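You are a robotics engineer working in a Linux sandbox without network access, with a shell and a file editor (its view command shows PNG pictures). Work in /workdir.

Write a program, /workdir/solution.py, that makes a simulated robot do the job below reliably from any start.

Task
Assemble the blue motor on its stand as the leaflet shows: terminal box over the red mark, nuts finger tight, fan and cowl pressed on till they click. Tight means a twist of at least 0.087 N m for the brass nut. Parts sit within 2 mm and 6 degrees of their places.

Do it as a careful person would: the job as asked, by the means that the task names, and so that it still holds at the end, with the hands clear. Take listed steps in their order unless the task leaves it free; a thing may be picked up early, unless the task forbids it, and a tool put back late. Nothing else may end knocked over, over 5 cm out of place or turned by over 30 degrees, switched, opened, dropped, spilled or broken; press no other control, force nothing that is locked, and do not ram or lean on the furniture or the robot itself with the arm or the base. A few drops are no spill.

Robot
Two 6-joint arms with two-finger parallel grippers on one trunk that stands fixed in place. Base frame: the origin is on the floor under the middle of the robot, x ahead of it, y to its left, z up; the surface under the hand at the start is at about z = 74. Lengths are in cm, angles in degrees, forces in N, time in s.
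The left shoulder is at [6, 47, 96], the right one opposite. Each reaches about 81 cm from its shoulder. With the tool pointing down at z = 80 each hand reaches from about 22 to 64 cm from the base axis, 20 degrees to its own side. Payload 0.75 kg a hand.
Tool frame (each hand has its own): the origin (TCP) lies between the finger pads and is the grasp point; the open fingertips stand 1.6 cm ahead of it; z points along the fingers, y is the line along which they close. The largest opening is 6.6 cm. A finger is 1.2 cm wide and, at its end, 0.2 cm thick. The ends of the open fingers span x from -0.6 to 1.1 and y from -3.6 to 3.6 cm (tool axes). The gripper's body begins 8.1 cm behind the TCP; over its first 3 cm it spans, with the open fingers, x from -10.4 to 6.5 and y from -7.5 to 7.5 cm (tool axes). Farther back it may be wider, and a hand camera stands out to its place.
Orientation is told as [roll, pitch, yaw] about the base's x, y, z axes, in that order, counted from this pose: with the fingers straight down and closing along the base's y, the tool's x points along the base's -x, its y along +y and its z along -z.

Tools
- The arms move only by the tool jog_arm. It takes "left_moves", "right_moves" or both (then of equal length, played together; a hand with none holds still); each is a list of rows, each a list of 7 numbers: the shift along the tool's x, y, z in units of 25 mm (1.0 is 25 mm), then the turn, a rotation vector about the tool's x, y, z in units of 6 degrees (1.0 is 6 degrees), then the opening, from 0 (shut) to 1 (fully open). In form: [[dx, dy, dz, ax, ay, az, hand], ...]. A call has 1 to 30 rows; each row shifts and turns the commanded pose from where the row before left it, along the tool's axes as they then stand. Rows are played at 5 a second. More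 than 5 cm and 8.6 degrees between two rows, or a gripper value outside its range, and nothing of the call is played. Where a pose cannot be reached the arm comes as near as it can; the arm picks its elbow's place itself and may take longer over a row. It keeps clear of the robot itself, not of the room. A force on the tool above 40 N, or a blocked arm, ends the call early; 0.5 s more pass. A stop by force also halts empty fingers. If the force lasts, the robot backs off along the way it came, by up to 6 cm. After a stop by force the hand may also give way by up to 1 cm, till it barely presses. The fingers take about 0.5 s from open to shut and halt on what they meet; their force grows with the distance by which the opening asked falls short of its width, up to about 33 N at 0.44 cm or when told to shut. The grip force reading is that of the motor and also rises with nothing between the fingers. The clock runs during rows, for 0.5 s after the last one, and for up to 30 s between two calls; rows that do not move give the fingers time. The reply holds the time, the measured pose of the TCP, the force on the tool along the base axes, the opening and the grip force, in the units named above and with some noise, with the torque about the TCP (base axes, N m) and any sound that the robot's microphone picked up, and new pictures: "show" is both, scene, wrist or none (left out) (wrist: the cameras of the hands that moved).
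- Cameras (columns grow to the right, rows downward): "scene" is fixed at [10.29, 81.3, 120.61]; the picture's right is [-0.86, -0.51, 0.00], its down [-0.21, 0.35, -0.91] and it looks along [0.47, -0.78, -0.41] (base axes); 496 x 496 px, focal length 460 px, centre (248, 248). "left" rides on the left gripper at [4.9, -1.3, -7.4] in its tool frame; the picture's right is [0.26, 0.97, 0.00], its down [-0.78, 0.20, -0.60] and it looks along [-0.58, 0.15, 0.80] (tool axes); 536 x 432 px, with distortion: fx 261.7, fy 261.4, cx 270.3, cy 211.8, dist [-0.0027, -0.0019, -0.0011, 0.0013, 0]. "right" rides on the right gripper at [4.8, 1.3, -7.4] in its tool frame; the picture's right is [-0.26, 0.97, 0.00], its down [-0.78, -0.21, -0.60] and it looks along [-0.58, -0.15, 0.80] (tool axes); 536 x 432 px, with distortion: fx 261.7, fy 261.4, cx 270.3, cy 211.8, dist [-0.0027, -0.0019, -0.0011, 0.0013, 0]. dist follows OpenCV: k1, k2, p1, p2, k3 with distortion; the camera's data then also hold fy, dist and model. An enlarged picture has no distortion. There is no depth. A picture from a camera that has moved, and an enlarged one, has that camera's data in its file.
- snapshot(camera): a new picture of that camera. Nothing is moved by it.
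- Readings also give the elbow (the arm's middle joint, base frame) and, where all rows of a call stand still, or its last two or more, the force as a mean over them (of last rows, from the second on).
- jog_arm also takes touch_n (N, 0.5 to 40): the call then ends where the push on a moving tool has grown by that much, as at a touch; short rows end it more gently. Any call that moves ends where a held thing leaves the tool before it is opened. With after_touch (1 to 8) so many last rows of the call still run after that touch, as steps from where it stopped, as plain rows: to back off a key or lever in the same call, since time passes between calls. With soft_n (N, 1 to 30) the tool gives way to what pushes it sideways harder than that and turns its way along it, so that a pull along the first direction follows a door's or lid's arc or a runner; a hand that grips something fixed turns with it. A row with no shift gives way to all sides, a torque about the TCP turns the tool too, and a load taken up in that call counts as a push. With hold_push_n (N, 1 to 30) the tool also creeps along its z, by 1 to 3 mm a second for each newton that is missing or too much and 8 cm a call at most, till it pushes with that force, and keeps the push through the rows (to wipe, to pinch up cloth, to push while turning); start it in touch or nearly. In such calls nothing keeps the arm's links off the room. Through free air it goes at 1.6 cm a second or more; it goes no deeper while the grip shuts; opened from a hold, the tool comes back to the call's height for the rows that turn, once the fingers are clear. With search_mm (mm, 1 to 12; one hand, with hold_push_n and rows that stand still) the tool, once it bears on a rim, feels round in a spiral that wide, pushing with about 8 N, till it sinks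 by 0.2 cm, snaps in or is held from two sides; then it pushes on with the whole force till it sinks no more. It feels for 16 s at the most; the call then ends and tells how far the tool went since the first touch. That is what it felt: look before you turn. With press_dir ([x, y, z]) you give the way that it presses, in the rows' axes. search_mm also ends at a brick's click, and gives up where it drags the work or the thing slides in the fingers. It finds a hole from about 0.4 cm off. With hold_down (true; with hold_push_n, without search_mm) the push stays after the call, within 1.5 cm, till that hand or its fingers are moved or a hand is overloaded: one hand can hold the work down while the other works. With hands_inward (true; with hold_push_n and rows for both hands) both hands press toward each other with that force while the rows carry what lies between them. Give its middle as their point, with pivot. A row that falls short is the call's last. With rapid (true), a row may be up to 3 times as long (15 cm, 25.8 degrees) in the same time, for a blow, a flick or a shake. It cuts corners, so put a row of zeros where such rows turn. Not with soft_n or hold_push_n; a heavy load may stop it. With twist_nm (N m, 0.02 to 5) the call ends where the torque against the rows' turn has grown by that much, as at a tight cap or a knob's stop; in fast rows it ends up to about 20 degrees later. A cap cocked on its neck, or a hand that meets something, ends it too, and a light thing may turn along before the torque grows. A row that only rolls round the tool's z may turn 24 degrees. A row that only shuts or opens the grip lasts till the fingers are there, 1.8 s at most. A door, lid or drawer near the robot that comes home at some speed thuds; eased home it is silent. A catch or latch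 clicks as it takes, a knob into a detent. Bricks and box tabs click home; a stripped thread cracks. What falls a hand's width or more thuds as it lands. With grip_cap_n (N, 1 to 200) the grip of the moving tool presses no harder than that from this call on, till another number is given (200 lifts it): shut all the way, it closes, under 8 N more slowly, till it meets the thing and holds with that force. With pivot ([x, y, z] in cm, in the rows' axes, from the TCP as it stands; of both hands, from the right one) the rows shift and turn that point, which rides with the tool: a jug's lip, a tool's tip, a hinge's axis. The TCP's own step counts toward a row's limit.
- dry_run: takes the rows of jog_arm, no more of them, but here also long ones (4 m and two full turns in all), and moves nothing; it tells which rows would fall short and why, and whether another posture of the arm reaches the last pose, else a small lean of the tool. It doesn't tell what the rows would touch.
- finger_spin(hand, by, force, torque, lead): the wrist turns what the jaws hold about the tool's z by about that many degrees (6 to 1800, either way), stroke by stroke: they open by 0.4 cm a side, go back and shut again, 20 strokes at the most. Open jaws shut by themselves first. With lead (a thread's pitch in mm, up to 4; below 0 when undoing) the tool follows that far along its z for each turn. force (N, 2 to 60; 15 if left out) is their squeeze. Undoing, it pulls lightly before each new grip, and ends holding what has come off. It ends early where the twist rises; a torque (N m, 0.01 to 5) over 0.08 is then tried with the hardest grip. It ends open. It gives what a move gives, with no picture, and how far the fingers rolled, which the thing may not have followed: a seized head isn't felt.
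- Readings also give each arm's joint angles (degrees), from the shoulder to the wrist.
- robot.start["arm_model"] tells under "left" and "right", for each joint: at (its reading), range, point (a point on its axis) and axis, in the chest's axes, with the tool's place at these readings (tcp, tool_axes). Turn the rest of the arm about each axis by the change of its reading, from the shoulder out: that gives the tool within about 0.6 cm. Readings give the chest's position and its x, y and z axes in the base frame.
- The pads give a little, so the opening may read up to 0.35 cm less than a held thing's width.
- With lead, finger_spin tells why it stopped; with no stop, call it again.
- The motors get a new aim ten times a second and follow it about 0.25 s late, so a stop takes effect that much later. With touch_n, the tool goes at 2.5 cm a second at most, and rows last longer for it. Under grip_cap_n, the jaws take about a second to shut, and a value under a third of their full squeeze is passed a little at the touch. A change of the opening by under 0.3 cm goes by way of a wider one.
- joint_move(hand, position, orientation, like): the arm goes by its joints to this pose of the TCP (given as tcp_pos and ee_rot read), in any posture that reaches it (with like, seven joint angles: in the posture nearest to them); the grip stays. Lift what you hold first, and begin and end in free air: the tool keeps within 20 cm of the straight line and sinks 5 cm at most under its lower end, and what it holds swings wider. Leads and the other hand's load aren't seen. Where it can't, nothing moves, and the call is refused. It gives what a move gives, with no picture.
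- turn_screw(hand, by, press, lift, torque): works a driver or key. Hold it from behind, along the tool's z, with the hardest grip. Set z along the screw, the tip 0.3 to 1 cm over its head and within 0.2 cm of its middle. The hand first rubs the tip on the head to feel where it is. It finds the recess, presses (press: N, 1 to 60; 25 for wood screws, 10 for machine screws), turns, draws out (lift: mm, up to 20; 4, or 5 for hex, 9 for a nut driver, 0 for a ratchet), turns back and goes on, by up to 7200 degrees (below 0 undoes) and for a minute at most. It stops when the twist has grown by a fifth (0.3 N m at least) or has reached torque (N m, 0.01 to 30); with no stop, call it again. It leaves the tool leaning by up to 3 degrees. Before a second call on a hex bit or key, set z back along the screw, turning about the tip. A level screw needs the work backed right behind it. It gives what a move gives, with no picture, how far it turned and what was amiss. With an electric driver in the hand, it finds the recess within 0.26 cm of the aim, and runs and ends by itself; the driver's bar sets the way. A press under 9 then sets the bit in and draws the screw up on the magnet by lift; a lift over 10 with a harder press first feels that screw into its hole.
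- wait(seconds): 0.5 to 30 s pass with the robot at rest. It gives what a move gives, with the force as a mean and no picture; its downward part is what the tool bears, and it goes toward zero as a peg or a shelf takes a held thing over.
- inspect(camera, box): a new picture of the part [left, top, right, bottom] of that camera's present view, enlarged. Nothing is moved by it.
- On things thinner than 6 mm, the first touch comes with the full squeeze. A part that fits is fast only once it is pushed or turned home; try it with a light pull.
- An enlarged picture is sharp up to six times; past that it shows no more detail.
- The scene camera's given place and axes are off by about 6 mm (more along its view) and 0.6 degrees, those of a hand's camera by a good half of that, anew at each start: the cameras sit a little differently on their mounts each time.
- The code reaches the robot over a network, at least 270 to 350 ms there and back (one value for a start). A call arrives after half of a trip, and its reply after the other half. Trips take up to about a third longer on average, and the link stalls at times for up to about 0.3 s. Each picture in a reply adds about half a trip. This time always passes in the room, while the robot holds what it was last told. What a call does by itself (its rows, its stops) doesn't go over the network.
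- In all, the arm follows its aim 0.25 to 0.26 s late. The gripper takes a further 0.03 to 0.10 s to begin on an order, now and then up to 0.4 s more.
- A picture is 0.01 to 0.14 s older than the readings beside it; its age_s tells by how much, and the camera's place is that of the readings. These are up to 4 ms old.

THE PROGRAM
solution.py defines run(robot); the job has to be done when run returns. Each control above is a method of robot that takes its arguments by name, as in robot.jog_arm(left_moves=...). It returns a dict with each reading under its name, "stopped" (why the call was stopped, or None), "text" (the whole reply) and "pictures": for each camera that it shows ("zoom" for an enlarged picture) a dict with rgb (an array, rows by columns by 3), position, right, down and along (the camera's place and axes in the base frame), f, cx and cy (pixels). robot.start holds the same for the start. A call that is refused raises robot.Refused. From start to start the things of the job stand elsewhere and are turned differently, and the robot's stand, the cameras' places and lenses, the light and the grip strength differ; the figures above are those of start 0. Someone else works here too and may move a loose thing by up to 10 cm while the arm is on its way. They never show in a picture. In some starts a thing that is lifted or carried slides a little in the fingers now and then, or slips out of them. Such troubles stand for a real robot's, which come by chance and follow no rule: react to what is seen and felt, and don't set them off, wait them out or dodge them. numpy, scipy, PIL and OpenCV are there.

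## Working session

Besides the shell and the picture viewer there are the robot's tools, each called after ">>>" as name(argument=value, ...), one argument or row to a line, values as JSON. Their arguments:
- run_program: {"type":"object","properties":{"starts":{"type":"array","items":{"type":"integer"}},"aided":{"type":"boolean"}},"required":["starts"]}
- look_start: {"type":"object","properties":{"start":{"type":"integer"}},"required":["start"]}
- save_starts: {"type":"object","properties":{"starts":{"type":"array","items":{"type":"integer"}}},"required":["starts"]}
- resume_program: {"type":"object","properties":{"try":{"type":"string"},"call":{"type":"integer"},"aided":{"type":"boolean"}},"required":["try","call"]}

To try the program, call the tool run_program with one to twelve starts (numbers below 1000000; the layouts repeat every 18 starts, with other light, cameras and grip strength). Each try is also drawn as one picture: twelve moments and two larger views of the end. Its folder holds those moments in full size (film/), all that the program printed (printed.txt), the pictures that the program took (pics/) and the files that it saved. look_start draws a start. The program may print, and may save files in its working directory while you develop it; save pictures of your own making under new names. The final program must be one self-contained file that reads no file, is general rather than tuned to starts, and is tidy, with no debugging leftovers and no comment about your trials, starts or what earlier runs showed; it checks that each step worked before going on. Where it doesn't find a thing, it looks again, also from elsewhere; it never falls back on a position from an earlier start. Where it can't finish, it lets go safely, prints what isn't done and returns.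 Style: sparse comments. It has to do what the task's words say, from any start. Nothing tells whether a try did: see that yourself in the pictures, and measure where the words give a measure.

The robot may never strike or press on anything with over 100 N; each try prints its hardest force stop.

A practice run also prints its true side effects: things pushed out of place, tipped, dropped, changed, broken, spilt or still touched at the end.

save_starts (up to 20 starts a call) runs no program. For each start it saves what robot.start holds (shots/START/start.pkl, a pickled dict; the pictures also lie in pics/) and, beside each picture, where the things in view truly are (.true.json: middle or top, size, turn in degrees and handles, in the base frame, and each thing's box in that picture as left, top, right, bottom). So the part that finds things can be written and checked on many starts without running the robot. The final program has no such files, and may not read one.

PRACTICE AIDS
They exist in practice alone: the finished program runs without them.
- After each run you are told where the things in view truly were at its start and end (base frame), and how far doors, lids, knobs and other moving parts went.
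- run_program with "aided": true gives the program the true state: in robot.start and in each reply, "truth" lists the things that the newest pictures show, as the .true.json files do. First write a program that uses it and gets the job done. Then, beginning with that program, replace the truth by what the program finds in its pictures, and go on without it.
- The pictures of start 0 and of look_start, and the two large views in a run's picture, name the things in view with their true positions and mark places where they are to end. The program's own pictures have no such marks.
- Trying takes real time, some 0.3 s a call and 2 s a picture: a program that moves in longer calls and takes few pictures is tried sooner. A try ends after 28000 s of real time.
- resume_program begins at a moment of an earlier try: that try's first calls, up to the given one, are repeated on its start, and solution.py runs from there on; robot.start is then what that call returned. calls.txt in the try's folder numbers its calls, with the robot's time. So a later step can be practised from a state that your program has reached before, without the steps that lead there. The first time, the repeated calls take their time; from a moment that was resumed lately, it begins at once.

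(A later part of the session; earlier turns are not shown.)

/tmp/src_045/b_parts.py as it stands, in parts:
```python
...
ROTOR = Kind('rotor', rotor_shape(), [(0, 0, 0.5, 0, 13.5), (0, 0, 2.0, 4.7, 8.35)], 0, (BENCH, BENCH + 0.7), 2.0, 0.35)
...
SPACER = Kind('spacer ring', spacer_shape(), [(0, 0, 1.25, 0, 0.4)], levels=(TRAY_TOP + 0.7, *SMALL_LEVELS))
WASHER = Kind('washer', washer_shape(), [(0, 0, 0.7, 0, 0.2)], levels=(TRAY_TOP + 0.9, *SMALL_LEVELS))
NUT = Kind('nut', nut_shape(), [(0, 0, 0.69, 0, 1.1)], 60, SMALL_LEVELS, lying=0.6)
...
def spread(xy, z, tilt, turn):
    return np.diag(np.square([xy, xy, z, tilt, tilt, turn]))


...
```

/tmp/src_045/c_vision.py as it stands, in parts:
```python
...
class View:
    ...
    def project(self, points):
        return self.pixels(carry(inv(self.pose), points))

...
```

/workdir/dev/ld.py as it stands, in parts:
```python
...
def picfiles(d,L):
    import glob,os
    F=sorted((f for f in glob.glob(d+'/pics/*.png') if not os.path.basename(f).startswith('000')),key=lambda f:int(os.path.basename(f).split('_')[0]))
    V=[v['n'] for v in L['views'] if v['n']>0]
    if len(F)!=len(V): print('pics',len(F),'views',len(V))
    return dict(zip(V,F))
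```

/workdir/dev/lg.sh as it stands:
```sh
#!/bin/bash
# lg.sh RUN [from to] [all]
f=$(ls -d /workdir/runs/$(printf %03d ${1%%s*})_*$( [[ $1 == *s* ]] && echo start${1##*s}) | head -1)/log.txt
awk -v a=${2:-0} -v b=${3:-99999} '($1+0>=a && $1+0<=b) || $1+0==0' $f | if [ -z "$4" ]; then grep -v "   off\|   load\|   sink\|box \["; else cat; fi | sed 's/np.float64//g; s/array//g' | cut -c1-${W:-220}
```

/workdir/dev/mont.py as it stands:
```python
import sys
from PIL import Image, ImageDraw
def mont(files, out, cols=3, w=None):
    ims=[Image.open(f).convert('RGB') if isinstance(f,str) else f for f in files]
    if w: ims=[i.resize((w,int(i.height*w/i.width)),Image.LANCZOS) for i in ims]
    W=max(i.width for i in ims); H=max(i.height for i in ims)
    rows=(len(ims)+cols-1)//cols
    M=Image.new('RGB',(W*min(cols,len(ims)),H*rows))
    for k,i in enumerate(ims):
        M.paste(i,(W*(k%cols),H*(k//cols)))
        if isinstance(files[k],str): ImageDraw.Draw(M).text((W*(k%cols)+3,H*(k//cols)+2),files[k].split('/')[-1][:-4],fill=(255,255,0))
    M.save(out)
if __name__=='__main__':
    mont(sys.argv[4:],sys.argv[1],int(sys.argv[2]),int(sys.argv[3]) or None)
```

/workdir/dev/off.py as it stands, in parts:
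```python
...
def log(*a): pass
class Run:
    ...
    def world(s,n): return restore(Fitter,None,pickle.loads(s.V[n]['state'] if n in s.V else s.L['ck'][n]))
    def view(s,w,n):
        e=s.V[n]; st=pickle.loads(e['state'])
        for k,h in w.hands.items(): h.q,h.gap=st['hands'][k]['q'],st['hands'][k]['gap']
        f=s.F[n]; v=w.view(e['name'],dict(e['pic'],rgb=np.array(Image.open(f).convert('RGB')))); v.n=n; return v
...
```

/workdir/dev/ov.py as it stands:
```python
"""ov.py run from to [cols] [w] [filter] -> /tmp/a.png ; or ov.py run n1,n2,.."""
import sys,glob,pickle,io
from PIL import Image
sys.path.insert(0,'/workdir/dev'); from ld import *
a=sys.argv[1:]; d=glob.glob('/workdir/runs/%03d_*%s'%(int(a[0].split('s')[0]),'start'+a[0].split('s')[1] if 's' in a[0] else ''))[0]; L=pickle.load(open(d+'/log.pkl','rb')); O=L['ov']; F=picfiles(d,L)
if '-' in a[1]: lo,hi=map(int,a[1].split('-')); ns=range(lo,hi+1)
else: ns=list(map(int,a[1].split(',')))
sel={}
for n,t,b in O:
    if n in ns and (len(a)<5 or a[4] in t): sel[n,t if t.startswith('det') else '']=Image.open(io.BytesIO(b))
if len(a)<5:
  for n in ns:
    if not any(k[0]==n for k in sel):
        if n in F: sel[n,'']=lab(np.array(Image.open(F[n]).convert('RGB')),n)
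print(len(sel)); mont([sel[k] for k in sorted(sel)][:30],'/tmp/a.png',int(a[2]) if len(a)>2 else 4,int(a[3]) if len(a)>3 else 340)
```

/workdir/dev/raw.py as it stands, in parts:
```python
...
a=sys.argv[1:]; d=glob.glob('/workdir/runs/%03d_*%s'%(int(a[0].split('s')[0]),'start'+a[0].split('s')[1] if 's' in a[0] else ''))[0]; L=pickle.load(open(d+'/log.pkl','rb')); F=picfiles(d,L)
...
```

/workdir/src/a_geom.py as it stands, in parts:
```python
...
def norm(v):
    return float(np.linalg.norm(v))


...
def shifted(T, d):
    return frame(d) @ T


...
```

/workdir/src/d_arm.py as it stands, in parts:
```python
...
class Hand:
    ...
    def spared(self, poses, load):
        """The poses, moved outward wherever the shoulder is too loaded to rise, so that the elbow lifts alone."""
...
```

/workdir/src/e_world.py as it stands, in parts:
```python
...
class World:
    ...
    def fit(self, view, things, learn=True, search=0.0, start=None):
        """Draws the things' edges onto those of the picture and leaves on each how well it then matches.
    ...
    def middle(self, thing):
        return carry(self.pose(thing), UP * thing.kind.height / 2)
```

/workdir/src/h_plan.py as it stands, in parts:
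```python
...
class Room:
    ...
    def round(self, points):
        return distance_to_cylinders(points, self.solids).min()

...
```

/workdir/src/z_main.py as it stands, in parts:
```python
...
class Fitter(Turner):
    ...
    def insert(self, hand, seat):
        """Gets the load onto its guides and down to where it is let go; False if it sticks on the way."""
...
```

```bash
cd /workdir && dev/lg.sh 46s5 581 664 all | grep "turned\|snug" | cut -c1-150; dev/lg.sh 46s5 775 781 all | grep "turned\|snug" | cut -c1-150
```

```text
589    turned 2304.00 [ 0.04 -0.    0.18] [-0.03 -0.07  0.17] 1.12 [-0.2  -0.28  0.06] [-9.1  8.4 -3. ]
593    turned 2184.00 [-0.01  0.    0.03] [-0.02 -0.09  0.06] 1.12 [-0.1  -0.28  0.02] [-9.5  8.9 -1.1]
597    turned 2064.00 [ 0.01  0.01 -0.01] [-0.03 -0.08  0.01] 1.12 [-0.12 -0.15  0.09] [-9.4  7.6 -0.5]
601    turned 1944.00 [ 0.07 -0.05  0.03] [-0.05 -0.07  0.03] 1.12 [ 0.02 -0.1   0.08] [-7.2  6.   0.9]
605    turned 1824.00 [-0.03 -0.01  0.05] [-0.04 -0.05  0.06] 1.12 [-0.09 -0.21  0.04] [-8.6  8.3  0.3]
609    turned 1704.00 [-0.04  0.01 -0.06] [-0.   -0.01 -0.03] 1.12 [-0.16 -0.24  0.04] [-10.4   9.9   0.8]
613    turned 1584.00 [ 0.   -0.07  0.04] [-0.01 -0.04  0.05] 1.12 [-0.11 -0.28  0.03] [-8.7  8.6  0.2]
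617    turned 1464.00 [ 0.03 -0.05  0.06] [-0.01 -0.03  0.07] 1.12 [ 0.01 -0.22  0.08] [-10.3  10.2   0. ]
621    turned 1344.00 [0.03 0.05 0.07] [-0.03 -0.09  0.07] 1.12 [-0.11 -0.31  0.04] [-8.9  8.5  0.4]
625    turned 1224.00 [-0.03 -0.05  0.03] [ 0.   -0.04  0.04] 1.12 [ 0.01 -0.17  0.08] [-9.1  8.1  0.4]
629    turned 1104.00 [ 0.04 -0.04  0.01] [-0.03 -0.07  0.01] 1.12 [-0.11 -0.2   0.05] [-10.9  10.3   0.2]
633    turned 984.00 [-0.   -0.03 -0.  ] [-0.02 -0.02  0.  ] 1.12 [-0.14 -0.24  0.02] [-9.8  9.6 -0.3]
637    turned 864.00 [0.07 0.07 0.02] [-0.05 -0.14  0.04] 1.12 [-0.11 -0.21  0.09] [-9.6  9.4 -0.8]
641    turned 744.00 [ 0.02 -0.01  0.02] [-0.02 -0.08  0.08] 1.12 [-0.01 -0.2   0.08] [-10.6  10.5   0. ]
645    turned 624.00 [-0.03 -0.07 -0.02] [-0.01 -0.02 -0.03] 1.12 [-0.05 -0.18  0.05] [-9.8  9.5  0.3]
649    turned 504.00 [0.04 0.02 0.02] [-0.04 -0.12  0.01] 1.12 [-0.06 -0.28  0.07] [-10.2   9.6   0. ]
653    turned 384.00 [-0.01 -0.02  0.06] [-0.05 -0.07  0.04] 1.12 [-0.06 -0.17  0.13] [-8.3  8.  -1.1]
657    turned 264.00 [ 0.08  0.05 -0.  ] [ 0.06 -0.06 -0.01] 1.12 [-0.2  -0.09 -0.05] [-6.1  8.3 -5.2]
658    snug 0.19 [0.21 0.1  0.18] 1.12
659    snug 0.15 [0.15 0.08 0.15] 1.15
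660    snug 0.20 [0.16 0.12 0.19] 1.15
661    snug 0.24 [0.16 0.16 0.23] 1.18
775    turned 264.00 [0.08 0.02 0.05] [ 0.18 -0.01  0.02] 1.12 [-0.11 -0.04 -0.1 ] [-9.9  8.9 -2.6]
776    snug 0.17 [0.11 0.25 0.16] 1.12
777    snug 0.19 [0.11 0.17 0.18] 1.12
778    snug 0.18 [0.15 0.08 0.18] 1.12
```

```bash
cd /workdir && cat dev/off.py dev/raw.py dev/ld.py; python - <<'E'
import pickle,io,sys
from PIL import Image
sys.path.insert(0,'/workdir/dev'); from ld import *
d='/workdir/runs/046_start5'; L=pickle.load(open(d+'/log.pkl','rb')); F=picfiles(d,L)
ims=[]
for n in (794,796,799):
    o=[Image.open(io.BytesIO(b)) for m,t,b in L['ov'] if m==n][-1]; r=Image.open(F[n]).convert('RGB'); W,H=r.size
    box=(W*.25,H*.2,W*.75,H*.8) if n==794 else (W*.35,H*.48,W*.63,H*.82)
    ims+=[r.crop(box),o.crop(box)]
print(W,H); mont(ims[::2]+ims[1::2],'/tmp/a.png',3,420)
E
```

```text
"""offline replay helpers"""
import glob,pickle,time,os,sys
for _f in sorted(glob.glob('/workdir/src/*.py'))+['/workdir/dev/hooks.py']: exec(compile(open(_f).read(),_f,'exec'))
sys.path.insert(0,'/workdir/dev')
from ld import lab,mont,Image,picfiles
def log(*a): pass
class Run:
    def __init__(s,name):
        s.d=glob.glob('/workdir/runs/'+name)[0]; s.L=pickle.load(open(s.d+'/log.pkl','rb')); s.V={v['n']:v for v in s.L['views']}; s.F=picfiles(s.d,s.L)
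    def world(s,n): return restore(Fitter,None,pickle.loads(s.V[n]['state'] if n in s.V else s.L['ck'][n]))
    def view(s,w,n):
        e=s.V[n]; st=pickle.loads(e['state'])
        for k,h in w.hands.items(): h.q,h.gap=st['hands'][k]['q'],st['hands'][k]['gap']
        f=s.F[n]; v=w.view(e['name'],dict(e['pic'],rgb=np.array(Image.open(f).convert('RGB')))); v.n=n; return v
def truth_of(s):
    import re
    blk=open('/workdir/truth_all.txt').read().split('--- ')[1:][s%18]; out=[]
    for l in blk.strip().split('\n')[1:]:
        a=[eval(t) for t in re.findall(r'\[[^\]]*\]',l)]; out.append((l.split('[')[0].strip(),np.array(a[0]),float(l.split(']')[2].split()[0])))
    return out
class Fake: pass
def fresh(s):
    r=Fake(); r.start=pickle.load(open(f'/workdir/shots/{s}/start.pkl','rb')); return Fitter(r)
"""raw.py run n1,n2 [cols] [w] [crop] -> raw pictures"""
import sys,glob,pickle
sys.path.insert(0,'/workdir/dev'); from ld import *
a=sys.argv[1:]; d=glob.glob('/workdir/runs/%03d_*%s'%(int(a[0].split('s')[0]),'start'+a[0].split('s')[1] if 's' in a[0] else ''))[0]; L=pickle.load(open(d+'/log.pkl','rb')); F=picfiles(d,L)
ims=[]
for n in map(int,a[1].split(',')):
    im=np.array(Image.open(F[n]).convert('RGB')); im=(255*(im/255.)**.7).astype(np.uint8)
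    if len(a)>4:
        c=float(a[4]); H,W=im.shape[:2]; im=im[int(H*(1-c)/2):int(H*(1+c)/2),int(W*(1-c)/2):int(W*(1+c)/2)].copy()
    ims.append(lab(im,n))
mont(ims,'/tmp/a.png',int(a[2]) if len(a)>2 else 3,int(a[3]) if len(a)>3 else 450)
import pickle,sys,numpy as np
sys.path.insert(0,'/workdir/dev')
from mont import mont
from PIL import Image, ImageDraw
def pics(d): return [e for e in pickle.load(open(d+'/log.pkl','rb')) if e['kind']!='move']
def lab(a,t):
    i=Image.fromarray(a); ImageDraw.Draw(i).text((3,3),str(t),fill=(255,255,0)); return i
def picfiles(d,L):
    import glob,os
    F=sorted((f for f in glob.glob(d+'/pics/*.png') if not os.path.basename(f).startswith('000')),key=lambda f:int(os.path.basename(f).split('_')[0]))
    V=[v['n'] for v in L['views'] if v['n']>0]
    if len(F)!=len(V): print('pics',len(F),'views',len(V))
    return dict(zip(V,F))
536 434
```

View /tmp/a.png

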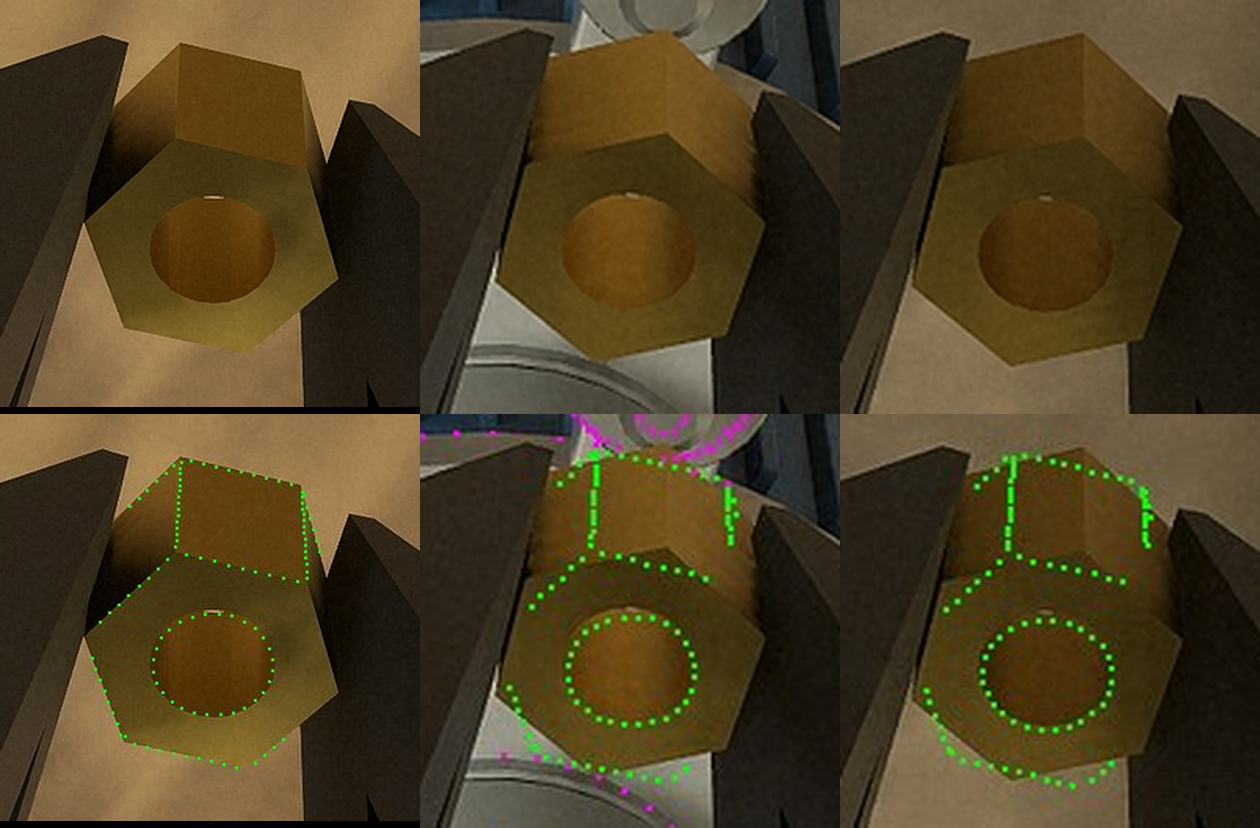

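```bash
cd /workdir && ls runs/046_start2/film | tail -4; python - <<'E'
import sys,glob
sys.path.insert(0,'/workdir/dev'); from ld import *
d='/workdir/runs/046_start2'; L=pickle.load(open(d+'/log.pkl','rb')); F=picfiles(d,L)
ns=[n for n in F if 184<=n<=193]
ims=[lab(np.array(Image.open(F[n]).convert('RGB')),n) for n in ns[:3]]+[Image.open(sorted(glob.glob(d+'/film/*.*g'))[-1]).convert('RGB'),Image.open('start0/pics/000_scene.png').convert('RGB'),Image.open('start0/pics/000_left.png').convert('RGB')]
mont(ims,'/tmp/a.png',3,480)
E
```

```text
08_408s.png
09_510s.png
10_716s.png
11_767s.png
```

View /tmp/a.png

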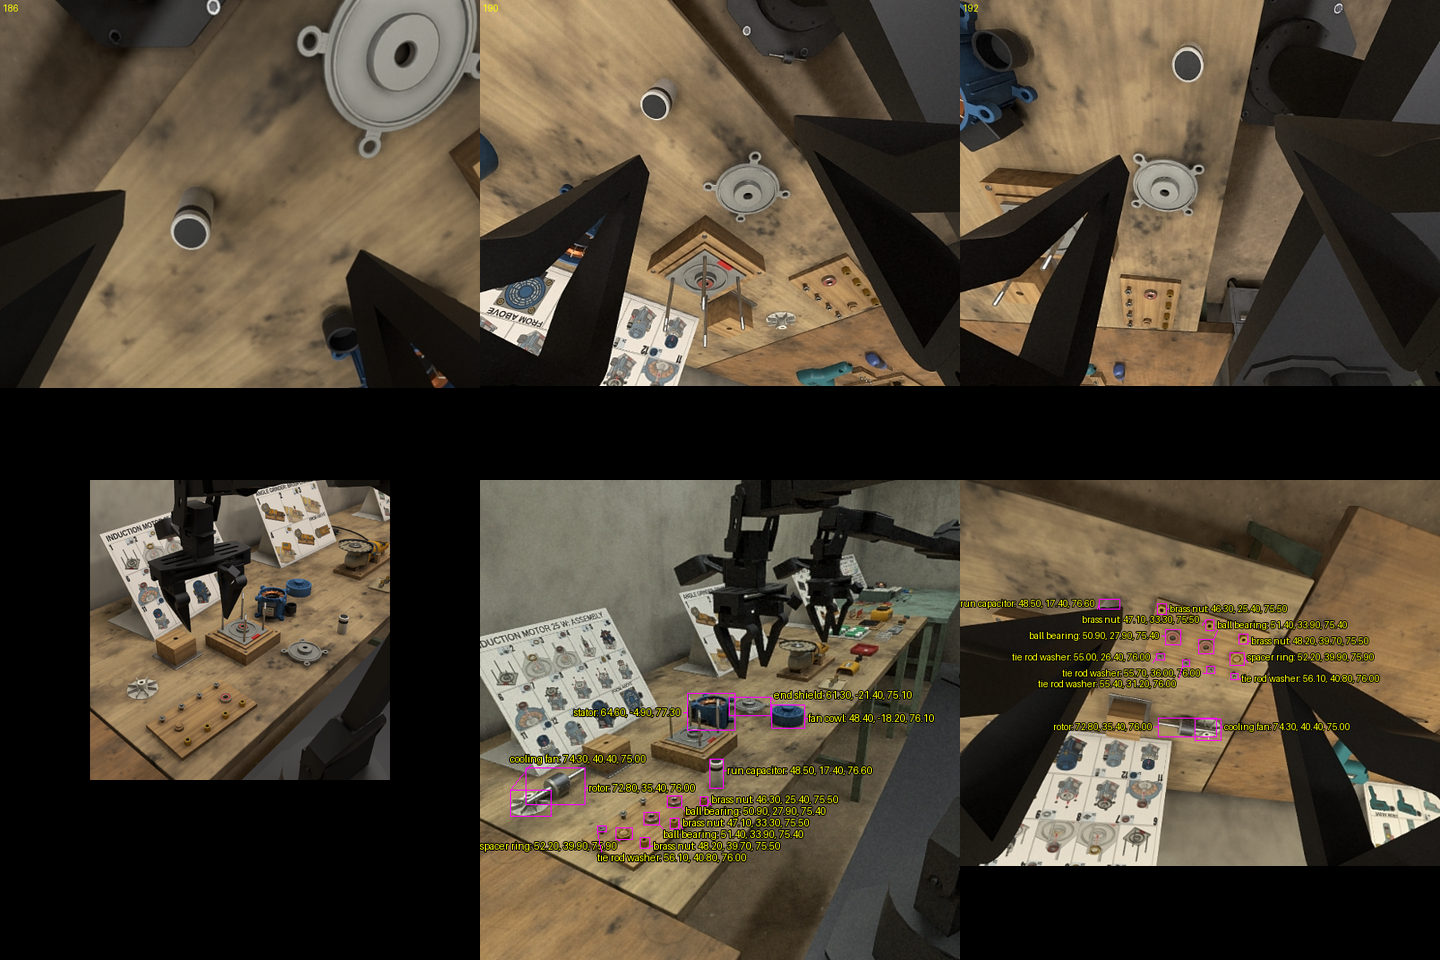

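```bash
cd /workdir
cat > dev/t30.py <<'E'
exec(open('/workdir/dev/off.py').read())
def reblur(v,s,floor):
    tone = cv2.GaussianBlur(np.log(v.rgb.astype(np.float32) + 30), (0, 0), s)
    v.gx = cv2.Sobel(tone, cv2.CV_32F, 1, 0, scale=0.125); v.gy = cv2.Sobel(tone, cv2.CV_32F, 0, 1, scale=0.125)
    g=float(np.median(np.sqrt((v.gx[::3, ::3] ** 2 + v.gy[::3, ::3] ** 2).sum(2)))); v.grain=max(floor,g); v.cache={}; return g
for run,ns,kind in (('046_start7',(55,57,160,162),SPACER),('046_start5',(167,169),ROTOR),('046_start5',(516,518),WASHER),('046_start5',(786,788),NUT)):
    R=Run(run)
    for n in ns:
        out=[]
        for s,fl in ((.9,.005),(1.3,.003),(1.8,.002)):
            w=R.world(n); v=R.view(w,n); g=reblur(v,s,fl)
            t=min([t for t in w.things if t.kind is kind],key=lambda t:norm(v.project(w.middle(t))-v.size/2))
            t.doubt=spread(.3,.03,.3,6); w.fit(v,[t],learn=False,search=.6); m=t.match
            t.local=shifted(t.local,[1.1,.9,0]); t.doubt=spread(.1,.03,.3,6); w.fit(v,[t],learn=False)
            out.append('g%.4f m%.2f wrong%.2f'%(g,m,t.match))
        print(n,kind.name,round(v.f),out)
E
python dev/t30.py; python dev/ov.py 46s7 160,162 2 500
```

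```text
55 spacer ring 1475 ['g0.0120 m0.98 wrong0.03', 'g0.0089 m0.95 wrong0.03', 'g0.0069 m0.88 wrong0.02']
57 spacer ring 1016 ['g0.0163 m0.64 wrong0.03', 'g0.0115 m0.70 wrong0.04', 'g0.0083 m0.68 wrong0.05']
160 spacer ring 1574 ['g0.0128 m0.82 wrong0.01', 'g0.0088 m0.70 wrong0.01', 'g0.0062 m0.61 wrong0.02']
162 spacer ring 1001 ['g0.0154 m0.01 wrong0.02', 'g0.0104 m0.02 wrong0.02', 'g0.0073 m0.03 wrong0.02']
167 rotor 387 ['g0.0191 m0.80 wrong0.11', 'g0.0161 m0.75 wrong0.09', 'g0.0145 m0.67 wrong0.08']
169 rotor 313 ['g0.0221 m0.77 wrong0.08', 'g0.0179 m0.73 wrong0.07', 'g0.0150 m0.66 wrong0.07']
516 washer 1556 ['g0.0111 m0.87 wrong0.07', 'g0.0084 m0.86 wrong0.06', 'g0.0068 m0.84 wrong0.05']
518 washer 1231 ['g0.0119 m0.90 wrong0.07', 'g0.0086 m0.88 wrong0.08', 'g0.0065 m0.85 wrong0.07']
786 nut 1574 ['g0.0110 m0.94 wrong0.12', 'g0.0081 m0.94 wrong0.14', 'g0.0063 m0.92 wrong0.14']
788 nut 1168 ['g0.0142 m0.90 wrong0.11', 'g0.0102 m0.94 wrong0.10', 'g0.0076 m0.95 wrong0.09']
2
```

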